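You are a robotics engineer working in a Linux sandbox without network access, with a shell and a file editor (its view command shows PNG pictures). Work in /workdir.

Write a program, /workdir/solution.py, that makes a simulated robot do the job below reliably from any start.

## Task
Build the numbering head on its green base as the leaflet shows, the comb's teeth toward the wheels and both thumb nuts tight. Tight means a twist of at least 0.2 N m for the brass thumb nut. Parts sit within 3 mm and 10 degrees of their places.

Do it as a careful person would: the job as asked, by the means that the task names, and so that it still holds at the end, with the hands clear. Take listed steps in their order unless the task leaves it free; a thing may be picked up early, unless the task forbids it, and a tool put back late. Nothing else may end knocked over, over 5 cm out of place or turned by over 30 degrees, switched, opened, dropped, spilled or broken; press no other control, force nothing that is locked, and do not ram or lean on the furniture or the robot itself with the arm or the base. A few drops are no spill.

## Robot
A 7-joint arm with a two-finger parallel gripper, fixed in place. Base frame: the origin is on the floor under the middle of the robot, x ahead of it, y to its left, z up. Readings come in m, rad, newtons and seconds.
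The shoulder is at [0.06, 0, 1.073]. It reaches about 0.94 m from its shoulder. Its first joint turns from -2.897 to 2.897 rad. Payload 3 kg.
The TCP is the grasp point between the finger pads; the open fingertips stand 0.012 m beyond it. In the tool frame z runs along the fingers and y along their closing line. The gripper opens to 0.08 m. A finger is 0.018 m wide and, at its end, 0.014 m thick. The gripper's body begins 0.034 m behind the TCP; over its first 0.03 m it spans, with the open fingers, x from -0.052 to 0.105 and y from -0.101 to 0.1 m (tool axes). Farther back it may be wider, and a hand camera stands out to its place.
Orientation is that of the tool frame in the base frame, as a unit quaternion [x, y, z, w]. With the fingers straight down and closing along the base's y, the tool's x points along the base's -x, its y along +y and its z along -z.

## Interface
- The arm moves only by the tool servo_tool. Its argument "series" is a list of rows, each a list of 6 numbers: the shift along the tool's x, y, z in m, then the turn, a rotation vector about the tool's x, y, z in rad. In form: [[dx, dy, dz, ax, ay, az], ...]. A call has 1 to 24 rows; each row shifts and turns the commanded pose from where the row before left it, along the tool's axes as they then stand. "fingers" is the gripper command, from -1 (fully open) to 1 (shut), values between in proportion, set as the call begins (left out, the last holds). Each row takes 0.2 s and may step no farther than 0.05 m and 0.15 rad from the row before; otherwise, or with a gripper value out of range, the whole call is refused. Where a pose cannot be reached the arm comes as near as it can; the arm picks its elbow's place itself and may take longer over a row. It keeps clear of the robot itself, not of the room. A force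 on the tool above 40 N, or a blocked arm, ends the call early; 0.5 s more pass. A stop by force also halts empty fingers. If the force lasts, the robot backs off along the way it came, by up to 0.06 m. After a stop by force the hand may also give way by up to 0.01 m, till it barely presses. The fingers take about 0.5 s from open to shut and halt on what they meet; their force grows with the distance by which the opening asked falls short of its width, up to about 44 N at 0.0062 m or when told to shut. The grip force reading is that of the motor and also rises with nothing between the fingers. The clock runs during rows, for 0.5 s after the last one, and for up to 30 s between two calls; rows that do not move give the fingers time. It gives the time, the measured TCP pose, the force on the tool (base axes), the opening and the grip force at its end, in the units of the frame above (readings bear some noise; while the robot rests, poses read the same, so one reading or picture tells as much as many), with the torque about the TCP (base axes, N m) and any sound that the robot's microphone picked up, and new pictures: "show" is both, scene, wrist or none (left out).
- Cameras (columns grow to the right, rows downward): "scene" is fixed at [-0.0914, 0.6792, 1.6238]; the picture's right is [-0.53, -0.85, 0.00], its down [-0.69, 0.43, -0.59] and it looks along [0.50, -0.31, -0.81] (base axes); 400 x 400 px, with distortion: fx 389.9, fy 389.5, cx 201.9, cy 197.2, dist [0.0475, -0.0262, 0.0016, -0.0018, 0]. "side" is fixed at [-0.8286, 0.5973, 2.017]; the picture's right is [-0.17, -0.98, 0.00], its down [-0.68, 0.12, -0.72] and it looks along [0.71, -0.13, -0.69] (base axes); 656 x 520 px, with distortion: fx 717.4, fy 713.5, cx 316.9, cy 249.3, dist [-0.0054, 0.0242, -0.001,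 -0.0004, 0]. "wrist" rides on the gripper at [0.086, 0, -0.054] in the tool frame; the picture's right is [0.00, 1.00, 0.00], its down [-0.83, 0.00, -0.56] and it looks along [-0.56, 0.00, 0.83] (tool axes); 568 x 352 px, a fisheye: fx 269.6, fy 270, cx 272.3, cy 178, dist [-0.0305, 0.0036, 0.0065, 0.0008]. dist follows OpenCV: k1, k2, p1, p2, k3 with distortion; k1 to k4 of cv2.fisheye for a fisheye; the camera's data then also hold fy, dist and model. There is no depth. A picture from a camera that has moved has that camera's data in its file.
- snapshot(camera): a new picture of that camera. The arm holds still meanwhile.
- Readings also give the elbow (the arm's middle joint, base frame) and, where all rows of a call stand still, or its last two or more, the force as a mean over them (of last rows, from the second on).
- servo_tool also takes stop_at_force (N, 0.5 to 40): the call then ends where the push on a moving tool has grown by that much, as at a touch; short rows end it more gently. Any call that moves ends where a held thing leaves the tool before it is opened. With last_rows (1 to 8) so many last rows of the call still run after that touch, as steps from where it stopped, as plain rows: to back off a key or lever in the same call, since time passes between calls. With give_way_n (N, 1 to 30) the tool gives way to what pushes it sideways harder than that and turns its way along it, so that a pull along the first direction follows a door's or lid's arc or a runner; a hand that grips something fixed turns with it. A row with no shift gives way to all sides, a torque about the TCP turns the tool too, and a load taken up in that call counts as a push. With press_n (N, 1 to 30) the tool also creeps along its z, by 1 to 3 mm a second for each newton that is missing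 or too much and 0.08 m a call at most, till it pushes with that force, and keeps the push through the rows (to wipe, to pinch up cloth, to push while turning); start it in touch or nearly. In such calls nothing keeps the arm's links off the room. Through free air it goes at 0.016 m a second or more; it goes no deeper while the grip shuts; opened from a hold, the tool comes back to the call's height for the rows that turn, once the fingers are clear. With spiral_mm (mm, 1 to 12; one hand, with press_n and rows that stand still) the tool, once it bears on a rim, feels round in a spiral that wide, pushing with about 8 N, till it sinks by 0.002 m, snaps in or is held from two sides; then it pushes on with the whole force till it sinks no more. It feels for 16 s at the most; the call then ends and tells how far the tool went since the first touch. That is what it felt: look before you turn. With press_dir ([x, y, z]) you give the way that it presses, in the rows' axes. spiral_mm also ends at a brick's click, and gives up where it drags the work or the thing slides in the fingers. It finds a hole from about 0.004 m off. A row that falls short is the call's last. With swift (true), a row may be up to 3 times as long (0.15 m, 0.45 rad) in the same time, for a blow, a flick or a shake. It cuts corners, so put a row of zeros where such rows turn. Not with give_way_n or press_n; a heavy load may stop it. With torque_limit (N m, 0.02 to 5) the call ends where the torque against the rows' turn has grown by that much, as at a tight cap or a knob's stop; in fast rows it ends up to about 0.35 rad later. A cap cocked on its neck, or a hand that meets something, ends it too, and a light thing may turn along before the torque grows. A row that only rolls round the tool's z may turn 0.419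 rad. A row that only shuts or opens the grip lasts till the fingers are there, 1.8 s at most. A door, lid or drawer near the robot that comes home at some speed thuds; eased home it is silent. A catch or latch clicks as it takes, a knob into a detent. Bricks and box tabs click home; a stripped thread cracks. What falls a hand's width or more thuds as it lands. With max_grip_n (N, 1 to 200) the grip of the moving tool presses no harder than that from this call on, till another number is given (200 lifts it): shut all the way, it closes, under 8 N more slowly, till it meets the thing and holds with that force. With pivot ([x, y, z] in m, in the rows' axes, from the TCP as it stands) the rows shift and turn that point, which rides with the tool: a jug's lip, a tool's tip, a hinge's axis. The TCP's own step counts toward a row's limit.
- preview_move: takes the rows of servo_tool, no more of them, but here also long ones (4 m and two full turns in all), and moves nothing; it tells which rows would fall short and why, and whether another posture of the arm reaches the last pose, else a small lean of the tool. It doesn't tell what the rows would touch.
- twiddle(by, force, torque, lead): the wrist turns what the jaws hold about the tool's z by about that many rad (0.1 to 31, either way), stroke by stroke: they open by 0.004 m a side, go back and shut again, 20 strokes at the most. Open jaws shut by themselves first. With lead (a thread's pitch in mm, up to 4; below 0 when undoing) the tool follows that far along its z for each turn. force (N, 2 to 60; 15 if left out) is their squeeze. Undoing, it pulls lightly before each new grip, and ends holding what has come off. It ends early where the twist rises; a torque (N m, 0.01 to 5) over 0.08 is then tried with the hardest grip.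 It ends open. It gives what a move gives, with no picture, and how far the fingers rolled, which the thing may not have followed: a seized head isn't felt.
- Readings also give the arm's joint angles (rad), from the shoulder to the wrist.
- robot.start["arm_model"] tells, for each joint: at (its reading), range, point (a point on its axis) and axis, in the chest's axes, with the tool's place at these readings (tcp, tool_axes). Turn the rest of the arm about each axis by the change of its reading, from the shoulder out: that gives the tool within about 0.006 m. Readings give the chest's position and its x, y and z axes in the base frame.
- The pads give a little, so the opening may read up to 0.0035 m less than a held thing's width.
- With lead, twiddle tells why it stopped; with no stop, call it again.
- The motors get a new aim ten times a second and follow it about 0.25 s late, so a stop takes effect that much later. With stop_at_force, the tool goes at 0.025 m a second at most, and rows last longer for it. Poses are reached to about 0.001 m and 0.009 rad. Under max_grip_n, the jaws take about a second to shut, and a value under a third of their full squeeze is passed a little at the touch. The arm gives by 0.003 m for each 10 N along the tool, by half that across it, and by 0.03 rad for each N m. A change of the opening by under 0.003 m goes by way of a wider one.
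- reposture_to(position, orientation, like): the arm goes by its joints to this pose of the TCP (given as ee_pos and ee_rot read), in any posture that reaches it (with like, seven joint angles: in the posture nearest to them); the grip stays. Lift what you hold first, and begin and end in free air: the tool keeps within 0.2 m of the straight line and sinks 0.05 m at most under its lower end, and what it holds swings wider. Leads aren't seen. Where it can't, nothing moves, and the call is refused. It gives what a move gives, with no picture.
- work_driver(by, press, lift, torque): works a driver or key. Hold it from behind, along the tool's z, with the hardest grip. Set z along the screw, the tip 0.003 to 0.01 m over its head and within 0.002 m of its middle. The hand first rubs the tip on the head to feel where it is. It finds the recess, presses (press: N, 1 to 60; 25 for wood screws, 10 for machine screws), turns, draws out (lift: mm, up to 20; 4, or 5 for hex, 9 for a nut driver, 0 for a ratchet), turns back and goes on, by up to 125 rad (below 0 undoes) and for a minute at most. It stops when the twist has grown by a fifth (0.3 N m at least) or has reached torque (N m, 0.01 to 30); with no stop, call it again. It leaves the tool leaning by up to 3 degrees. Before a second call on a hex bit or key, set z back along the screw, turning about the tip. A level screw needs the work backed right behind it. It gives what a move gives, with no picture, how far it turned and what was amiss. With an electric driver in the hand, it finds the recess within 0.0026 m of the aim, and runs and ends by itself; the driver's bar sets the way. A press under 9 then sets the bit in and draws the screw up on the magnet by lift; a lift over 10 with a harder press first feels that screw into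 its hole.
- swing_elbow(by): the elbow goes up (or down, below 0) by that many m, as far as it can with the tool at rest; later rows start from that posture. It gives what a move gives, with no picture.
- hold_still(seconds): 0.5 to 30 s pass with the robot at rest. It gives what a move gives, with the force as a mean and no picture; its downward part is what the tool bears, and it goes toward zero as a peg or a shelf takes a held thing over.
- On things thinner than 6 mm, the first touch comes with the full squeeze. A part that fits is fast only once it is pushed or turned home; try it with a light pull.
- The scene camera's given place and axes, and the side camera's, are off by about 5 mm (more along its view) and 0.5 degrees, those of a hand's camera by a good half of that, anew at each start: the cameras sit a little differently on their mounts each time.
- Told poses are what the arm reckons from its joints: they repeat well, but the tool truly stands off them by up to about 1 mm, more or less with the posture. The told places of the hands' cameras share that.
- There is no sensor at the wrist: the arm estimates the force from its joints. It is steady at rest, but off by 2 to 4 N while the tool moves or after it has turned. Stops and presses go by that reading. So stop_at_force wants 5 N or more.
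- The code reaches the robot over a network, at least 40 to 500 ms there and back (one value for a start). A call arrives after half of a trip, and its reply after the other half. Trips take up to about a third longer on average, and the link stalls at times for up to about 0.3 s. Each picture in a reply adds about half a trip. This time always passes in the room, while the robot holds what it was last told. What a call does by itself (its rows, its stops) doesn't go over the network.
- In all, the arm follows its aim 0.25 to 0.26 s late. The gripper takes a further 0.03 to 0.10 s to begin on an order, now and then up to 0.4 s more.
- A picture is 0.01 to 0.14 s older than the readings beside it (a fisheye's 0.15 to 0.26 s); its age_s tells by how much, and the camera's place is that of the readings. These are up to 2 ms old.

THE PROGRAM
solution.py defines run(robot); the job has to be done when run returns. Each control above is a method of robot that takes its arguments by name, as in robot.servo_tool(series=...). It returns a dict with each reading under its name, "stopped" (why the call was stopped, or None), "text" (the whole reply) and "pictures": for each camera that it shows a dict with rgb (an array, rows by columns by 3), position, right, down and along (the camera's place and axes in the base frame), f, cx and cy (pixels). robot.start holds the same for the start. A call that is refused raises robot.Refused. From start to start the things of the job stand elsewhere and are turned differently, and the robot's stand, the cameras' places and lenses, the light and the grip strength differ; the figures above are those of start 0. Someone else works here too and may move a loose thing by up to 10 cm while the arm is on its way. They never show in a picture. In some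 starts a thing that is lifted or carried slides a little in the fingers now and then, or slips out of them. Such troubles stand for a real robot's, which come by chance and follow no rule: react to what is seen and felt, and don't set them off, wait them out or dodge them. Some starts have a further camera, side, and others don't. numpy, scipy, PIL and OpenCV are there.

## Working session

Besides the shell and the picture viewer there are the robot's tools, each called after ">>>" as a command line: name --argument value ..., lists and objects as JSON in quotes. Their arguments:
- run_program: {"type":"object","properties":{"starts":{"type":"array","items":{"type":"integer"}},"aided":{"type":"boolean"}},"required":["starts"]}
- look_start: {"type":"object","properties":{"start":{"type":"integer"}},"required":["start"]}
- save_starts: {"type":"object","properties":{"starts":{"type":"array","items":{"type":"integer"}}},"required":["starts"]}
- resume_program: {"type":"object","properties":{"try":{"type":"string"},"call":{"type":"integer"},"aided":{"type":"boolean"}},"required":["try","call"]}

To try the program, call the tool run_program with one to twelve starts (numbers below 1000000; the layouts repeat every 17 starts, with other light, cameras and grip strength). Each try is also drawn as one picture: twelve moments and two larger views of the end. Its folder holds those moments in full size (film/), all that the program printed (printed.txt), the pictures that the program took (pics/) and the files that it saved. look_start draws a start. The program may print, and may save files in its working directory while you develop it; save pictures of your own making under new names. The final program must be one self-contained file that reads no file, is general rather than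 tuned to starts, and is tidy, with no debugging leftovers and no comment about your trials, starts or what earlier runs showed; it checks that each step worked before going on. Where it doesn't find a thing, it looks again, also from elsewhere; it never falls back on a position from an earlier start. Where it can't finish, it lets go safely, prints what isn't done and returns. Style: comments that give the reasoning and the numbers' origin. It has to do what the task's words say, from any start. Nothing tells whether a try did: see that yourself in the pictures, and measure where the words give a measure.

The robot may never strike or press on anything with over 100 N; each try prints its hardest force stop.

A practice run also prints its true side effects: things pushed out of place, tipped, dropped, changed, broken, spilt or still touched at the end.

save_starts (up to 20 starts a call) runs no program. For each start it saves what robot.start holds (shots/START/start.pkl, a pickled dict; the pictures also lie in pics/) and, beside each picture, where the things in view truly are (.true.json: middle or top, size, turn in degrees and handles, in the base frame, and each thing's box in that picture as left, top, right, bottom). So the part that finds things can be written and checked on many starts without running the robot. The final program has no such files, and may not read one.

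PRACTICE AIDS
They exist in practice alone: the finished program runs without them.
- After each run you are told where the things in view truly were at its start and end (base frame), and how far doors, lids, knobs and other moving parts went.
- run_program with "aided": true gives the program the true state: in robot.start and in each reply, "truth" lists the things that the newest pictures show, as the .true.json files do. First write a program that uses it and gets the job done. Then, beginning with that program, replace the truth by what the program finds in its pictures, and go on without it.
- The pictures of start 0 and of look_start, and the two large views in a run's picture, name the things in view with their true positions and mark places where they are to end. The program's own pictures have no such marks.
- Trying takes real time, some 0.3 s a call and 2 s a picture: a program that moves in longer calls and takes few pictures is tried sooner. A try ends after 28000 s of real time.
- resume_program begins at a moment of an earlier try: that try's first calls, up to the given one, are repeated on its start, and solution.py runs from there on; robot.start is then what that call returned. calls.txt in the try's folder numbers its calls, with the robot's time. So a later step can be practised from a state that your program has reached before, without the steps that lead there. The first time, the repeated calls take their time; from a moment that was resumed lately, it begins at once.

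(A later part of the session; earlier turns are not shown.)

```bash
cd /workdir; cat src/p1_basics.py src/p2_view.py src/p3_shape.py src/p4_arm.py
```

```text
import contextlib
import copy
import itertools

import cv2
import numpy as np
from scipy.ndimage import maximum_filter1d
from scipy.spatial.transform import Rotation

MM = 0.001
UP = np.array([0.0, 0.0, 1.0])
STILL = [0.0] * 6
FAINT = 4.0  # grey levels per pixel: a slope of this size counts as half an edge
ARM_ERROR = 0.5 * MM    # the spread of the tool's true place about the told one, from posture to posture
RELEASE = 12 * MM   # how much wider than a part the fingers open to let it go
# Where to aim, one after the other, when a part misses its post: the tips' chamfers catch 1.5 mm.
NUDGES = 1.4 * MM * np.array([(0, 0, 0), (1, 0, 0), (-1, 0, 0), (0, 1, 0), (0, -1, 0), (1, 1, 0), (-1, -1, 0), (1, -1, 0), (-1, 1, 0)])


class Trouble(Exception):
    """Something did not work, and is worth another attempt."""


class Lost(Exception):
    """The job can't go on."""


def first(pair):
    return pair[0]


def unit(v):
    v = np.asarray(v, float)
    return v / np.maximum(np.linalg.norm(v, axis=-1, keepdims=True), 1e-12)


def turn(vector):
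    return Rotation.from_rotvec(vector).as_matrix()


def turn_z(angle):
    c, s = np.cos(angle), np.sin(angle)
    return np.array([[c, -s, 0], [s, c, 0], [0, 0, 1.0]])


def rotvec(R):
    return Rotation.from_matrix(R).as_rotvec()


def wrap(angle):
    return (angle + np.pi) % (2 * np.pi) - np.pi


def bearing(v):
    return float(np.arctan2(v[1], v[0]))


def heading(angle):
    return np.array([np.cos(angle), np.sin(angle), 0.0])


def flat_distance(a, b):
    return float(np.hypot(a[0] - b[0], a[1] - b[1]))


def at_height(p, z):
    return np.array([p[0], p[1], z])


def swing(a, b):
    """The rotation vector of the shortest turn from direction a to direction b."""
    axis = np.cross(a, b)
    return unit(axis) * np.arctan2(np.linalg.norm(axis), np.dot(a, b))


def tool_axes(yaw, pitch=0.0):
    """Fingers down with the camera looking toward yaw; a positive pitch raises the camera."""
    return turn_z(yaw) @ np.diag([-1.0, 1.0, -1.0]) @ turn([0, pitch, 0])


class Frame:
    """A rigid placement: origin p, and axes as the columns of R."""

    def __init__(self, p=(0, 0, 0), R=np.eye(3)):
        self.p, self.R = np.array(p, float), np.array(R, float)

    def __matmul__(self, other):
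        return Frame(self.p + self.R @ other.p, self.R @ other.R)

    def inverse(self):
        return Frame(-self.R.T @ self.p, self.R.T)

    def out(self, points):
        return np.asarray(points, float) @ self.R.T + self.p

    def into(self, points):
        return (np.asarray(points, float) - self.p) @ self.R

    def moved(self, shift):
        return Frame(self.p + shift, self.R)

    def raised(self, height):
        return self.moved(height * UP)

    def spun(self, angle):
        return Frame(self.p, self.R @ turn_z(angle))

    def nudged(self, d):
        """Shifted by d[:3] and turned by d[3:], both in its own axes."""
        return self @ Frame(d[:3], turn(d[3:6]))


def hand_boxes(opening):
    """The hand as boxes (low corner, high corner) in the tool frame: fingers, body, camera.

    The spans are the maker's; touching a table at a slant shows that the outer corners are set back."""
    h = opening / 2 / MM
    fingers = [[(-9.5, h, -6), (9.5, h + 14, 12)], [(-11, h + 2, -34), (11, h + 26, -5)]]
    fingers += [[(lo[0], -hi[1], lo[2]), (hi[0], -lo[1], hi[2])] for lo, hi in fingers]
    body = [[(-43, -91, -200), (30, 91, -34)], [(-52, -101, -350), (30, 101, -42)]]
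    camera = [[(30, -35, -200), (78, 35, -34)], [(30, -35, -350), (106, 35, -48)]]
    return MM * np.array(fingers + body + camera)


def distance_to_box(box, origin, rays):
    """How far each ray runs before it enters the box; infinite where it misses."""
    planes = np.array([(corner - origin) / (rays + 1e-9) for corner in box])
    near, far = planes.min(0).max(-1), planes.max(0).min(-1)
    return np.where((near < far) & (far > 0), near, np.inf)


class View:
    """A picture, its lens, and the camera's frame (axes: right, down, along)."""

    def __init__(self, picture):
        self.rgb = np.asarray(picture["rgb"], np.float32)
        axes = np.array([picture[k] for k in ("right", "down", "along")], float).T
        self.eye = Frame(picture["position"], Rotation.from_matrix(axes).as_matrix())
        self.focal = np.array([picture["f"], picture.get("fy", picture["f"])])
        self.centre = np.array([picture["cx"], picture["cy"]])
        self.dist = np.r_[picture.get("dist", []), np.zeros(5)][:5]
        self.fisheye = picture.get("model") == "fisheye"
        # How far each pixel sees before something known is in the way.
        self.depth = np.zeros(self.rgb.shape[:2], np.float32)
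        self.depth[2:-2, 2:-2] = 10
        # Blur mixes light, not pixel values, so edges are placed truly only with gamma undone.
        light = cv2.GaussianBlur((self.rgb / 255) ** 2.2, (0, 0), 0.6)
        self.slopes = [cv2.Scharr(light, -1, dx, 1 - dx) / 32 for dx in (1, 0)]
        self.faint = FAINT * 2.2 / 255 * (cv2.GaussianBlur(light.mean(2), (0, 0), 1.5) + 0.003) ** (1.2 / 2.2)

    def project(self, q):
        """The pixels of points given in the camera's frame."""
        k = self.dist
        if self.fisheye:
            r = np.maximum(np.hypot(q[..., 0], q[..., 1]), 1e-9)
            a = np.minimum(np.arctan2(r, q[..., 2]), 1.5)
            bent = a * np.polyval([k[3], k[2], k[1], k[0], 1], a * a)
            return q[..., :2] * (bent / r)[..., None] * self.focal + self.centre
        x, y = (np.clip(q[..., i] / np.maximum(q[..., 2], 1e-6), -1.2, 1.2) for i in (0, 1))
        r2 = x * x + y * y
        s = np.polyval([k[4], k[1], k[0], 1], r2)
        xy = np.stack([x * s + 2 * k[2] * x * y + k[3] * (r2 + 2 * x * x),
                       y * s + 2 * k[3] * x * y + k[2] * (r2 + 2 * y * y)], -1)
        return xy * self.focal + self.centre

    def rays(self, pixels):
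        """The directions, in its own frame, in which the fisheye sees these pixels."""
        xy = (np.asarray(pixels, float) - self.centre) / self.focal
        k, bent = self.dist, np.linalg.norm(xy, axis=-1, keepdims=True)
        a = bent
        for _ in range(6):
            a = bent / np.polyval([k[3], k[2], k[1], k[0], 1], a * a)
        return np.concatenate([unit(xy) * np.sin(a), np.cos(a)], -1)

    def ride(self, tool, mount, opening):
        """Puts the camera on the hand, and notes what the hand and the lens's dark rim hide."""
        self.tool, self.eye = tool, tool @ mount
        height, width = self.depth.shape
        rays = self.rays(np.dstack(np.meshgrid(np.arange(0.5, width, 2), np.arange(0.5, height, 2))))
        depth = np.where(rays[..., 2] > 0.49, 10.0, 0.0)
        for box in hand_boxes(opening)[:-2]:
            depth = np.minimum(depth, distance_to_box(box + [[-MM], [MM]], mount.p, rays @ mount.R.T))
        depth = cv2.resize(depth.astype(np.float32), (width, height), interpolation=cv2.INTER_NEAREST)
        self.depth = np.minimum(self.depth, cv2.erode(depth, np.ones((3, 3))))
        return self

    def covered(self, parts):
        """The pixels that these parts take up, and 3 more all round."""
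        mask = np.zeros(self.depth.shape, np.uint8)
        for part in parts:
            cv2.fillConvexPoly(mask, cv2.convexHull(np.int32(np.round(self.project(self.eye.into(part.points))))), 1)
        return cv2.dilate(mask, np.ones((7, 7)))

    def behind(self, parts):
        """The same view, without what these parts hide."""
        view = copy.copy(self)
        for part in parts:
            nearest = np.linalg.norm(part.points - self.eye.p, axis=1).min()
            view.depth = np.float32(np.where(self.covered([part]), np.minimum(view.depth, nearest), view.depth))
        return view

    @staticmethod
    def read(image, pixels, how=cv2.INTER_LINEAR):
        uv = np.asarray(pixels, np.float32)
        flat = np.resize(uv.reshape(-1, 2), (uv.size // 2048 + 1, 1024, 2))
        values = cv2.remap(image, flat, None, how).reshape(-1, *image.shape[2:])
        return values[:uv.size // 2].reshape(uv.shape[:-1] + image.shape[2:])

    def locate(self, q):
        """The pixels of points in the camera's frame, and whether the camera can see them."""
        pixels = self.project(q)
        return pixels, np.linalg.norm(q, axis=-1) < self.read(self.depth, pixels, cv2.INTER_NEAREST)

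    def colours(self, points):
        pixels, seen = self.locate(self.eye.into(points))
        return self.read(self.rgb, pixels), seen

    def edge(self, pixels, normals, how=cv2.INTER_LINEAR):
        """The slope across these normals, and how clearly (-1 to 1) an edge runs that way."""
        gx, gy = (self.read(s, pixels, how) for s in self.slopes)
        across = ((gx * normals[..., :1] + gy * normals[..., 1:]) ** 2).sum(-1)
        whole = (gx * gx + gy * gy).sum(-1)
        return np.sqrt(across), (2 * across - whole) / (whole + self.read(self.faint, pixels) ** 2 + 1e-12)


def polygon(radius, sides=32, x=0.0, y=0.0, start=0.0):
    angles = start + np.arange(sides) * 2 * np.pi / sides
    return np.c_[x + radius * np.cos(angles), y + radius * np.sin(angles)]


def rectangle(half_x, half_y, x=0.0):
    return np.array([(1, 1), (-1, 1), (-1, -1), (1, -1)]) * (half_x, half_y) + (x, 0)


class Shape:
    """Points along a thing's edges, each with its direction and the two faces that meet there.

    Measures are given in mm, from the middle of the top face."""

    def __init__(self, behind=None):
        self.rows = np.zeros((0, 13))
        self.behind = behind    # a box that may hide some of the points

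    @property
    def points(self):
        return self.rows[:, :3]

    def line(self, a, b, face, other, smooth=False):
        n = max(1, round(np.linalg.norm(b - a) / 2.5))
        points = a + np.outer((np.arange(n) + 0.5) / n, b - a)
        rest = np.tile(np.r_[unit(b - a), face, other, smooth], (n, 1))
        self.rows = np.r_[self.rows, np.c_[points * MM, rest]]

    def rim(self, corners, z=0.0, face=UP):
        for a, b in zip(corners, np.roll(corners, -1, 0)):
            self.line(at_height(a, z), at_height(b, z), face, face)
        return self

    def prism(self, corners, top, bottom, ends=True):
        """Sides with many corners count as round: only their outline shows."""
        corners = np.c_[corners, np.zeros(len(corners))]
        for before, a, b in zip(np.roll(corners, 1, 0), corners, np.roll(corners, -1, 0)):
            side = np.cross(unit(b - a), UP)
            self.line(a + UP * top, a + UP * bottom, np.cross(unit(a - before), UP), side, len(corners) > 4)
            if ends:
                self.line(a + UP * top, b + UP * top, UP, side)
                self.line(a + UP * bottom, b + UP * bottom, -UP, side)
        return self

    def facing(self, eye):
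        """The points and directions of the edges that are turned toward an eye at this place."""
        points, tangents, face, other = (self.rows[:, i:i + 3] for i in (0, 3, 6, 9))
        a, b = (((eye - points) * normal).sum(1) > 0 for normal in (face, other))
        shown = np.where(self.rows[:, 12] > 0, a ^ b, a | b)
        if self.behind is not None:
            shown &= distance_to_box(self.behind, eye, points - eye) > 1
        return points[shown], tangents[shown]


def draw(shape, view, frame):
    """For a shape placed in the camera's frame: its visible points, their pixels and normals."""
    points, tangents = shape.facing(frame.inverse().p)
    pixels, seen = view.locate(frame.out(points))
    way = unit(view.project(frame.out(points + 1e-4 * tangents)) - pixels)
    return points[seen], pixels[seen], way[seen, ::-1] * (1, -1)


def match(view, pixels, normals, reach):
    """How far along its normal each pixel is from the likeliest edge, and how clear that edge is."""
    steps = np.arange(-reach - 0.5, reach + 0.6, 0.5)
    slope, clear = view.edge(pixels[:, None] + normals[:, None] * steps[:, None], normals[:, None], cv2.INTER_CUBIC)
    before, middle, after = slope[:, :-2], slope[:, 1:-1], slope[:, 2:]
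    clear = np.where((middle >= before) & (middle > after), clear[:, 1:-1], 0)
    best = np.arange(len(pixels)), np.argmax(clear * np.exp(-0.5 * (steps[1:-1] / reach) ** 2), 1)
    bend = np.minimum(before - 2 * middle + after, -1e-9)[best]
    return steps[1:-1][best[1]] + np.clip(0.25 * (before - after)[best] / bend, -0.5, 0.5), np.maximum(clear[best], 0)


def slide(view, pixels, normals, reach):
    """The shift, within reach, that lays a whole outline best on the picture's edges."""
    steps = np.arange(-reach, reach + 1)
    shifts = np.dstack(np.meshgrid(steps, steps)).reshape(-1, 2)
    clear = view.edge(pixels + shifts[:, None], normals)[1].sum(1)
    return shifts[np.argmax(clear * (1 - 0.1 * (shifts ** 2).sum(1) / reach ** 2))]


def solve(shape, views, seen_as, sigma, reaches):
    """Fits the numbers x, of spread sigma, so that seen_as(x, i) lays the shape on the edges of view i."""
    sigma = np.asarray(sigma, float)
    x, free = np.zeros(len(sigma)), np.flatnonzero(sigma)
    for reach in reaches:
        slopes, misses, weights = [], [], []
        for i, view in enumerate(views):
            points, pixels, normals = draw(shape, view, seen_as(x, i))
            shift = slide(view, pixels, normals, reach) if reach > 3 else np.zeros(2)
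            miss, weight = match(view, pixels + shift, normals, min(reach, 3))
            moved = [view.project(seen_as(x + 0.01 * d, i).out(points)) for d in np.diag(sigma)[free]]
            slopes.append(((np.array(moved) - pixels) * normals).sum(2).T / 0.01)
            misses.append(miss + normals @ shift)
            weights.append(weight ** 2)
        J, miss, weight = map(np.concatenate, (slopes, misses, weights))
        step = np.zeros(len(free))
        for scale in np.geomspace(reach, 0.25 * min(reach, 4), 8):
            # Neighbouring points err alike, so each counts as good to 1 pixel only.
            w = weight / (1 + ((miss - J @ step) / scale) ** 2)
            step = np.linalg.solve(J.T @ (J * w[:, None]) + np.eye(len(free)), J.T @ (w * miss) - x[free] / sigma[free])
        x[free] += step * sigma[free]
    return x


def borne_out(shape, view, frame):
    """For each visible point of a placed shape: how well (0 to 1) an edge in the picture lies there."""
    miss, clear = match(view, *draw(shape, view, view.eye.inverse() @ frame)[1:], 1.5)
    return clear * np.exp(-0.5 * (miss / 0.7) ** 2)


def support(shape, views, frames):
    """The share of a shape's visible edges that the pictures bear out, with one placement for each."""
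    found = np.concatenate([borne_out(shape, view, frame) for view, frame in zip(views, frames)])
    return float(found.sum() / max(len(found), 30))


def fit(shape, views, frame, sigma, reaches=(4, 3, 2, 1.5, 1.5)):
    """Fits a shape's pose from a guess with this spread, and gives its support and the pose."""
    def placed(x, i):
        return frame.nudged(x).moved(x[6 + 3 * i:9 + 3 * i])

    slack = [ARM_ERROR * (len(views) > 1)] * 3 * len(views)
    x = solve(shape, views, lambda x, i: views[i].eye.inverse() @ placed(x, i), list(sigma) + slack, reaches)
    return support(shape, views, [placed(x, i) for i in range(len(views))]), frame.nudged(x)


class Arm:
    """Moves the tool to poses in the base frame, takes pictures and keeps the newest readings."""

    def __init__(self, robot):
        self.robot = robot
        self.take_over(robot.start)
        self.mount = self.pose.inverse() @ View(robot.start["pictures"]["wrist"]).eye
        model = robot.start["arm_model"]
        _, shoulder, _, elbow, wrist, _, _ = np.array(model["point"]) + robot.start["chest position"]
        self.shoulder = shoulder
        # The last 15 mm of its length need a straight elbow, where the arm follows badly.
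        self.length = np.linalg.norm(elbow - shoulder) + np.linalg.norm(wrist - elbow) - 15 * MM
        x, y, z = self.pose.into(wrist)
        self.wrist_back, self.wrist_aside = -z, np.hypot(x, y)
        # The yaw, counted from the arm's bearing, at which the last joint is in mid-range.
        self.mid_yaw = -np.mean(model["range"][-1])

    @property
    def pose(self):
        return Frame(self.now["ee_pos"], Rotation.from_quat(self.now["ee_rot"]).as_matrix())

    @property
    def opening(self):
        return self.now["opening"]

    def take_over(self, reply):
        """Goes on from the readings after a call whose commanded pose isn't known."""
        self.now = reply
        self.aim, self.settled = self.pose, 1

    def spare_reach(self, pose):
        flange = pose.into(self.shoulder) + (0, 0, self.wrist_back)
        return self.length - np.hypot(np.hypot(*flange[:2]) - self.wrist_aside, flange[2])

    def yaw_and_lean(self, pose):
        """The hand's yaw from the middle of the last joint's range, and its lean as a rotation vector."""
        lean = swing(-UP, pose.R[:, 2])
        yaw = bearing(-(turn(-lean) @ pose.R)[:, 0])
        return wrap(yaw - bearing(pose.p - self.shoulder) - self.mid_yaw), lean

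    def between(self, a, b, per_row=1):
        """Poses, so many to a row, on the line from a to b. The hand turns the way that its last joint can."""
        (yaw_a, lean_a), (yaw_b, lean_b) = self.yaw_and_lean(a), self.yaw_and_lean(b)
        start = bearing(a.p - self.shoulder)
        spin = yaw_b - yaw_a + wrap(bearing(b.p - self.shoulder) - start)
        rows = int(max(np.linalg.norm(b.p - a.p) / 0.047, (abs(spin) + np.linalg.norm(lean_b - lean_a)) / 0.14)) + 1
        return [Frame(a.p + s * (b.p - a.p),
                      turn(lean_a + s * (lean_b - lean_a)) @ tool_axes(start + self.mid_yaw + yaw_a + s * spin))
                for s in np.linspace(0, 1, rows * per_row + 1)[1:]]

    def rows(self, goals, step):
        """Rows along straight lines from the commanded pose through the goals."""
        rows, at = [], self.aim
        for goal in goals:
            shift, spin = goal.p - at.p, rotvec(at.R.T @ goal.R)
            n = int(np.ceil(max(np.linalg.norm(shift) / step, np.linalg.norm(spin) / 0.145, 1)))
            rows += [np.r_[(at.R @ turn(spin * i / n)).T @ shift / n, spin / n].tolist() for i in range(n)]
            at = goal
        return rows

    def go(self, *goals, step=0.048, still=0, **options):
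        """Moves through the goals, and tells whether the tool arrived."""
        rows = self.rows(goals, step) + [STILL] * still
        for i in range(0, len(rows), 24):
            self.now = self.robot.servo_tool(series=rows[i:i + 24], **options)
            if self.now["stopped"]:
                break
        miss = goals[-1].inverse() @ self.pose
        error = np.r_[miss.p, rotvec(miss.R)]
        if self.now["stopped"] or np.linalg.norm(error[:3]) > 6 * MM or np.linalg.norm(error[3:]) > 0.04:
            LOG('   short', self.now["stopped"], error * 1e3, self.now["wrist_force"], self.now["joint angles"])  #DEV
            self.take_over(self.now)
            return False
        # Rows add to the commanded pose, which isn't told: it lies between the goal and the reading.
        self.settled = min(self.settled + 1, 4)
        self.aim = goals[-1].nudged(error / self.settled)
        return True

    def grip(self, opening, force=200):
        """Sets the fingers, with the tool at rest; an opening of 0 grips with that force, or all they have."""
        self.now = self.robot.servo_tool(series=[STILL] * (2 if force == 200 else 6), fingers=fingers_for(opening), max_grip_n=force)

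    def look(self):
        picture = self.robot.snapshot(camera="wrist")["pictures"]["wrist"]
        return View(picture).ride(self.pose, self.mount, self.opening)

    def aimed_at(self, point, distance, R):
        """The pose that has this point in the middle of the picture, drawn in where it is out of reach."""
        pose = Frame(point - R @ self.mount.out([0, 0, distance]), R)
        for _ in range(40):
            if self.spare_reach(pose) > 15 * MM:
                break
            pose = pose.moved(0.01 * heading(bearing(self.shoulder - pose.p)))
        return pose


def fingers_for(opening):
    return float(np.clip(1 - opening / 0.04, -1, 1))
```

```bash
cd /workdir; cat src/p5_parts.py src/p6_finding.py src/p6b_strays.py
```

```text
class Kind:
    """What is known of one sort of part. Measures are given in mm from the middle of its top face.

    rests:   the height of its top face over the table where it waits
    repeats: how often its outline repeats in a full turn; 0 for round
    pinch:   how far under the top face the pads meet it, and how far beyond the TCP
    least:   the least share of its edges that a near picture has to bear out
    colour:  a test of its redness, yellowness and brightness (see `tint`)
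    """

    def __init__(self, name, outline, height, holes, rests, repeats, pinch, least, colour):
        self.name, self.repeats, self.least, self.colour = name, repeats, least, colour
        self.height, self.rests, self.pinch = height * MM, rests * MM, np.multiply(pinch, MM)
        self.radius, self.width = np.linalg.norm(outline, axis=1).max() * MM, np.ptp(outline[:, 1]) * MM
        self.flat_sides = len(outline) == 4
        self.tall = self.height > 2 * self.radius
        self.shape = Shape().prism(outline, 0, -height)
        for hole in holes:
            self.shape.rim(hole).rim(hole, -height, -UP)
        self.body = self.shape.points
        # Where its colour is read: on the top face or, as that is small and may glare, half way down.
        ring = 0.75 * np.r_[outline, (outline + np.roll(outline, 1, 0)) / 2]
        self.face = np.c_[ring, np.full(len(ring), -height / 2 * self.tall)] * MM

    def turned_over(self, frame):
        """The frame of a part that takes up the same space the other way up."""
        return frame @ Frame(-self.height * UP, turn([np.pi, 0, 0]))

    def spins(self):
        """Turns about its axis that are about 3 mm apart at its rim."""
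        return np.arange(0, 2 * np.pi / self.repeats, 3 * MM / self.radius) if self.repeats else [0.0]


def is_black(red, yellow, bright):
    return bright < 80


def is_steel(red, yellow, bright):
    return (bright > 80) & (abs(red) < 0.2) & (abs(yellow) < 0.2)


def is_brass(red, yellow, bright):
    return (yellow > 0.25) & (red < 0.55)


def is_blue(red, yellow, bright):
    return (red < 0.05) & (yellow < 0.08)


def is_red(red, yellow, bright):
    return red > 0.55


# The parts' measures were taken from close pictures and from the fingers' opening.
SAW = np.hstack([polygon(15.5, 10), polygon(12.9, 10, start=0.11)]).reshape(-1, 2)
BORE = [polygon(4.4, 12)]
RATCHET = Kind("black ratchet", SAW, 4, BORE, 25, 10, (2, 6), 0.27, is_black)
STEEL = Kind("steel wheel", polygon(19), 8, BORE, 29, 0, (4, 6), 0.43, is_steel)
BRASS = Kind("brass wheel", polygon(19), 8, BORE, 29, 0, (4, 6), 0.43, is_brass)
SLEEVE = Kind("sleeve", polygon(10, 24), 70, [polygon(3.4, 12)], 70, 0, (14, 4), 0.42, is_brass)
COMB = Kind("comb", rectangle(10, 10), 70, [rectangle(4.4, 4.4)], 70, 4, (14, 4), 0.38, is_blue)
PLATE = Kind("top plate", rectangle(58, 16), 6, BORE + [polygon(3.6, 12, x) for x in (-43, 43)], 22, 2, (3, 6), 0.43, is_red)
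NUT = Kind("thumb nut", polygon(13, 24), 14, [polygon(3.1, 12)], 14, 0, (7, 8), 0.33, is_brass)
# These look the same either way up; a ratchet's teeth would point the wrong way round.
REVERSIBLE = STEEL, BRASS, SLEEVE, PLATE

# The nut's lowest 4 mm are a narrower boss, which shows only from below.
NUT.shape = Shape().prism(polygon(13, 24), 0, -10).rim(polygon(3.1, 12))
NUT.shape.rim(polygon(8, 24), -14, -UP).rim(polygon(3.1, 12), -14, -UP)

# The comb's five grey teeth point along its x, 12 mm apart like the ratchets that they face.
TEETH = Shape(behind=MM * np.array([(-10.5, -10.5, -70), (10.5, 10.5, 0.5)]))
for level, side in itertools.product(-19.5 - 12 * np.arange(5), (-1, 1)):
    TEETH.line(np.array([11, 5.7 * side, level]), np.array([22, 0.5 * side, level]), UP, -UP)
COMB.body = np.r_[COMB.body, TEETH.points]

# The base, from the middle of its red plate's top, 30 mm over the table; x runs to the square post.
BASE_HEIGHT, POST_PITCH, POST_TIP = 30 * MM, 43 * MM, 84 * MM
BASE = Shape().rim(rectangle(57.7, 15.8)).prism(polygon(4), 76, 8, ends=False)
for bolt in rectangle(60, 36):
    BASE.rim(polygon(4, 12, *bolt), -3.9)
SIDE_POSTS = Shape().prism(rectangle(4, 4, 43), 70, 4).prism(polygon(3, 24, -43), 78, 4, ends=False)
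LEAFLET = 0.42, 0.30    # an A3 sheet on a stand


def seat(along, top, spin=0.0):
    return Frame((along, 0, top * MM), turn_z(spin))


# The leaflet's steps: each part and the place of its top face on the base.
STEPS = [step for i in range(5) for step in ((RATCHET, seat(0, 12 * i + 4)), (STEEL, seat(0, 12 * i + 12)))]
STEPS += [(BRASS, seat(0, 68)), (SLEEVE, seat(-POST_PITCH, 70)), (COMB, seat(POST_PITCH, 70, np.pi)),
          (PLATE, seat(0, 76)), (NUT, seat(-POST_PITCH, 90)), (NUT, seat(POST_PITCH, 90))]


class Part:
    """A part, where it lies, and the pictures in which it was found there."""

    def __init__(self, kind, frame, views=()):
        self.kind, self.frame, self.views = kind, frame, list(views)

    @property
    def points(self):
        return self.frame.out(self.kind.body)

    @property
    def middle(self):
        return self.frame.out([0, 0, -self.kind.height / 2])


def top_grid(frame, half_x, half_y, cell):
    """Points that cover a rectangle in a frame's plane, as a picture's rows and columns."""
    x, y = np.meshgrid(np.arange(-half_x, half_x, cell), np.arange(-half_y, half_y, cell))
    return frame.out(np.dstack([x, y, 0 * x]))


def tint(rgb):
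    """Redness and yellowness as logs of ratios, which shade doesn't change, and the brightness."""
    logs = np.log(rgb + 8)
    return logs[..., 0] - logs[..., 1], logs[..., 1] - logs[..., 2], rgb.mean(-1)


def has_colour(kind, views, frame):
    tints = [tint(np.median(rgb[seen], 0)) for rgb, seen in (v.colours(frame.out(kind.face)) for v in views)
             if seen.mean() > 0.6]
    return bool(tints) and kind.colour(*np.mean(tints, 0))


def base_match(views, centre, half):
    """The level placement, near a centre, that looks most like a red bar on a green block, and its score."""
    cell = 4 * MM
    grid = top_grid(Frame(centre), half, half, cell)
    yaws, window = np.arange(0, np.pi, 0.13), top_grid(Frame(), 0.12, 0.121, cell)
    scores = np.zeros((len(yaws), *grid.shape[:2]))
    for view in views:
        rgb, seen = view.colours(grid)
        redness, yellowness, _ = tint(rgb)
        red = np.clip((redness - 0.2) / 0.3, 0, 1) * np.clip((0.45 - yellowness) / 0.2, 0, 1) * seen
        green = np.clip(yellowness - redness, -0.1, 0.5) * (redness < 0.1) * seen
        for score, yaw in zip(scores, yaws):
            x, y, _ = abs(window @ turn_z(yaw) / MM).transpose(2, 0, 1)
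            bar, block = (x < 56) & (y < 14), (x < 68) & (y < 44) & (y > 20)
            around = (x < 95) & (y < 75) & ((x > 80) | (y > 60))
            red_bar, green_block = (cv2.filter2D(np.float32(image), -1, inner / inner.sum() - outer / outer.sum())
                                    for image, inner, outer in ((red, bar, block), (green, block, around)))
            score += np.maximum(red_bar, 0) * np.maximum(green_block, 0)
    best = np.unravel_index(scores.argmax(), scores.shape)
    return scores[best], Frame(grid[best[1:]], turn_z(yaws[best[0]]))


def edge_field(views, grid):
    """How clearly and which way edges run in the grid's plane, with their angles doubled.

    Edges that aren't in that plane fall apart from view to view and average out."""
    field, count = 0, 0
    for view in views:
        colours, seen = view.colours(grid)
        gx, gy = (cv2.Scharr(colours, -1, dx, 1 - dx) / 32 for dx in (1, 0))
        xx, yy, xy = (cv2.GaussianBlur((a * b).sum(2), (0, 0), 0.7) for a, b in ((gx, gx), (gy, gy), (gx, gy)))
        field = field + np.dstack([xx - yy, 2 * xy]) * (seen / (xx + yy + 2 * FAINT ** 2))[..., None]
        count = count + seen
    return np.float32(field / np.maximum(count, min(len(views), 2))[..., None])


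def stencil(points, tangents, size):
    """A square picture, to match with `edge_field`, of edges at so many cells from its middle."""
    x, y = np.clip(np.round(points[:, :2]).astype(int) + size, 0, 2 * size).T
    angle = 2 * np.arctan2(tangents[:, 1], tangents[:, 0])
    picture = np.zeros((2 * size + 1, 2 * size + 1, 2), np.float32)
    np.add.at(picture, (y, x), -np.c_[np.cos(angle), np.sin(angle)])
    return picture


def outline_matches(kind, views, area, half_x, half_y, most):
    """The placements in the area's plane where the kind's top face fits the edges best."""
    cell = 1.5 * MM
    grid = top_grid(area, half_x, half_y, cell)
    field = edge_field(views, grid)
    rows = kind.shape.rows
    rows = rows[rows[:, 8] > 0.5]
    scores = []
    for spin in kind.spins():
        outline = stencil(rows[:, :3] @ turn_z(spin).T / cell, rows[:, 3:6] @ turn_z(spin).T, int(kind.radius / cell) + 2)
        scores.append(sum(cv2.filter2D(field[..., i], -1, outline[..., i]) for i in (0, 1)) / len(rows))
    best, spin = np.max(scores, 0), np.array(kind.spins())[np.argmax(scores, 0)]
    peaks = np.argwhere((best > 0.2) & (best == cv2.dilate(best, np.ones((15, 15)))))
    peaks = sorted(map(tuple, peaks), key=lambda at: -best[at])[:most]
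    return [Frame(grid[at], area.R @ turn_z(spin[at])) for at in peaks]


def best_fit(kind, views, guesses, shift, rise, tilt=0.0, reaches=(4, 3, 2, 1.5, 1.5)):
    """Fits a part from each guess, within these spreads; gives the best support and its placement."""
    sigma = [shift, shift, rise, tilt, tilt, 0.1 * bool(kind.repeats)]
    return max((fit(kind.shape, views, guess, sigma, reaches) for guess in guesses), key=first)


def teeth_evidence(views, frame):
    """How much the pictures speak for teeth on a comb's +x side: by their edges, and by their being grey."""
    edges, greys = np.concatenate([borne_out(TEETH, view, frame) for view in views]), []
    for view in views:
        points = TEETH.facing(frame.into(view.eye.p))[0] * (1, 0, 1)
        rgb, seen = view.colours(frame.out(points))
        red, yellow, _ = tint(rgb[seen])
        greys.append(np.exp(-0.5 * ((red + yellow) / 0.1) ** 2))
    return (edges.sum() + 0.5 * np.concatenate(greys).sum()) / (len(edges) + 10)


def teeth_side(views, frame):
    """The comb's frame with x toward its teeth, and by how much that side beats the next likeliest."""
    ends = [frame] if frame.R[2, 2] > 0.9 else [frame, COMB.turned_over(frame)]
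    sides = [end.spun(quarter * np.pi / 2) for end in ends for quarter in range(4)]
    (second, _), (best, side) = sorted(((teeth_evidence(views, side), side) for side in sides), key=first)[-2:]
    return side, best - second


def marked_points(views):
    """The places of marks, such as print, that show in two pictures from different sides."""
    sift, marks, points = cv2.SIFT_create(), [], []
    for view in views:
        keys, looks = sift.detectAndCompute(np.uint8(view.rgb.mean(2)), np.uint8(view.depth > 1))
        if len(keys) > 1:
            marks.append((view.eye.p, view.rays([key.pt for key in keys]) @ view.eye.R.T, looks))
    for (p, rays_p, looks_p), (q, rays_q, looks_q) in itertools.combinations(marks, 2):
        for pair, runner_up in cv2.BFMatcher().knnMatch(looks_p, looks_q, k=2):
            s, t = rays_p[pair.queryIdx], rays_q[pair.trainIdx]
            across = np.cross(s, t)
            if pair.distance < 0.8 * runner_up.distance and np.linalg.norm(across) > 0.15:
                far_p, far_q, gap = np.linalg.solve(np.c_[s, -t, unit(across)], q - p)
                if min(far_p, far_q) > 0.05 and abs(gap) < 2 * MM:
                    points.append(p + far_p * s)
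    return np.reshape(points, (-1, 3))


def find_leaflet(views, base):
    """The middle of the leaning leaflet, z out of its face; None if the pictures don't show it."""
    table = base.p[2] - BASE_HEIGHT
    points = marked_points(views)
    away = np.linalg.norm((points - base.p)[:, :2], axis=1)
    points, printed = points[(points[:, 2] > table + 15 * MM) & (away > 0.09) & (away < 0.7)], []
    for a, b, c in np.random.default_rng(0).choice(points, (800, 3)) if len(points) else []:
        normal = unit(np.cross(b - a, c - a))
        on = points[abs((points - a) @ normal) < 3 * MM]
        if 0.2 < abs(normal[2]) < 0.8 and len(on) > len(printed):
            printed = on
    if len(printed) < 25:
        return None
    centre = printed.mean(0)
    normal = np.linalg.svd(printed - centre, full_matrices=False)[2][2]
    normal *= np.sign(normal[2])
    level = unit(np.cross(UP, normal))
    up_slope = np.cross(normal, level)
    foot = Frame(centre + up_slope * (table - centre[2]) / up_slope[2], np.c_[level, up_slope, normal])
    # The print doesn't show how far the sheet goes, so its two side edges are looked for.
    cell = 3 * MM
    edges = edge_field(views, top_grid(foot.moved(0.09 * up_slope), 0.4, 0.08, cell))[..., 0].mean(0)
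    span = round(LEAFLET[0] / cell)
    middles = np.arange(len(edges) - span) * cell - 0.4 + LEAFLET[0] / 2
    left, right = np.percentile(foot.into(printed)[:, 0], (2, 98))
    covers = (middles - left < LEAFLET[0] / 2) & (right - middles < LEAFLET[0] / 2)
    return foot.nudged([middles[np.argmax(edges[:-span] + edges[span:] + covers)], LEAFLET[1] / 2, 0, 0, 0, 0])


def novelty(kind, old, new, gone):
    """Where (0 to 1) a picture shows the kind's colour and differs from an older one from the same pose.

    The parts that have gone since are painted out of the older one first, with their shadows."""
    before = cv2.inpaint(np.uint8(old.rgb), cv2.dilate(old.covered(gone), np.ones((9, 9))), 3, cv2.INPAINT_TELEA)
    before, after = (cv2.blur(np.float32(rgb), (3, 3)) for rgb in (before, new.rgb))
    change = np.log((after + 20) / (before + 20))
    # The exposure differs from picture to picture. Grain and soft shadows make up to 0.08 of a change.
    change = abs(change - np.median(change[new.depth > 1], 0)).max(2)
    shown = np.float32(np.clip(change / 0.1 - 0.8, 0, 1) * kind.colour(*tint(after)))
    return cv2.morphologyEx(shown, cv2.MORPH_OPEN, np.ones((3, 3)))


def new_spots(kind, views, novelties, bench):
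    """The places within reach, up to 50 mm over the table, that are new in all pictures that see them.

    The likeliest comes first. Where known parts show, a picture tells nothing."""
    cell, shown, count = 4 * MM, 1, 0
    grid = np.array([top_grid(bench.base.raised(height * MM - BASE_HEIGHT), 0.6, 0.4, cell) for height in range(3, 50, 6)])
    for view, new in zip(views, novelties):
        pixels, seen = view.locate(view.eye.into(grid))
        seen &= view.read(view.covered(bench.built + bench.loose), pixels, cv2.INTER_NEAREST) == 0
        shown, count = shown * np.where(seen, 0.1 + 0.9 * view.read(new, pixels), 1), count + seen
    shown = np.float32((shown ** (1 / np.maximum(count, 1)) - 0.1) * np.minimum(count / 2, 1))
    spread = 0.6 * max(kind.radius, kind.height / 2) / cell
    scores = np.array([cv2.GaussianBlur(layer, (0, 0), spread) for layer in shown])
    best = scores.max(0)
    peaks = np.argwhere((best > 0.05) & (best == cv2.dilate(best, np.ones((11, 11)))))
    spots = [grid[scores[:, i, j].argmax(), i, j] for i, j in sorted(peaks, key=lambda at: -best[tuple(at)])]
    LOG('  spots', np.sort(best[tuple(peaks.T)])[::-1][:6])  #DEV
    return [spot for spot in spots if 0.25 < flat_distance(spot, bench.arm.shoulder) < 0.9]


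def attitudes(kind):
    """The ways in which a fallen part may be turned, so close that its ends differ by about 4 mm."""
    step = max(4 * MM / max(kind.radius, kind.height / 2), 0.16 * (not kind.tall))
    for tilt in np.linspace(0, np.pi / 2, int(np.pi / 2 / step) + 2):
        for way in np.linspace(0, 2 * np.pi, int(2 * np.pi * np.sin(tilt) / step) + 1, endpoint=False):
            for spin, over in itertools.product(kind.spins(), (0, np.pi) if kind in (RATCHET, NUT) else (0,)):
                yield turn(tilt * heading(way)) @ turn([over, 0, 0]) @ turn_z(spin)


def find_fallen(kind, views, point, bench):
    """The support and placement of a part, not yet known, that lies in any way with its middle near a point."""
    cell, reach = 2 * MM, 10
    size = int(np.hypot(kind.radius, kind.height / 2) / cell) + 4
    shifts = cell * np.array([shift for shift in itertools.product(range(-reach, reach + 1), repeat=3) if np.linalg.norm(shift) < reach])
    for part in bench.built + bench.loose:
        shifts = shifts[np.linalg.norm(point + shifts - part.middle, axis=1) > 4 * MM]
    # Each picture is mapped on a screen through that point, where a shifted part's outline only shifts.
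    screens = [Frame(point, turn(swing(UP, unit(view.eye.p - point)))) for view in views]
    half = (size + reach + 0.01) * cell
    fields = [edge_field([view], top_grid(screen, half, half, cell)) for view, screen in zip(views, screens)]
    cells = [tuple(np.round(screen.into(point + shifts) / cell + reach).astype(int).T[1::-1]) for screen in screens]
    guesses = []
    for R in attitudes(kind):
        frame = Frame(point + R[:, 2] * kind.height / 2, R)
        above_table = frame.out(kind.body)[:, 2].min() + shifts[:, 2] > bench.table - 4 * MM
        if above_table.any():
            scores, count = 0, 0
            for view, screen, field, at in zip(views, screens, fields, cells):
                points, tangents = kind.shape.facing(frame.into(view.eye.p))
                q = screen.into(frame.out(points))
                q = q / (1 - q[:, 2:] / np.linalg.norm(view.eye.p - point))
                scores = scores + cv2.matchTemplate(field, stencil(q / cell, tangents @ R.T @ screen.R, size), cv2.TM_CCORR)[at]
                count += len(points)
            scores = above_table * scores / count
            guesses.append((scores.max(), frame.moved(shifts[scores.argmax()])))
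    guesses = [frame for _, frame in sorted(guesses, key=first, reverse=True)[:16]]
    score, frame = best_fit(kind, views, guesses, 3 * MM, 3 * MM, 0.12, (3, 3, 2, 1.5, 1.5))
    if any(np.linalg.norm(Part(kind, frame).middle - part.middle) < 3 * MM for part in bench.built + bench.loose):
        score = 0
    # A round part's frame is turned so that a level grip is among those tried.
    return score, frame if kind.repeats else frame.spun(bearing(frame.R[2]))
```

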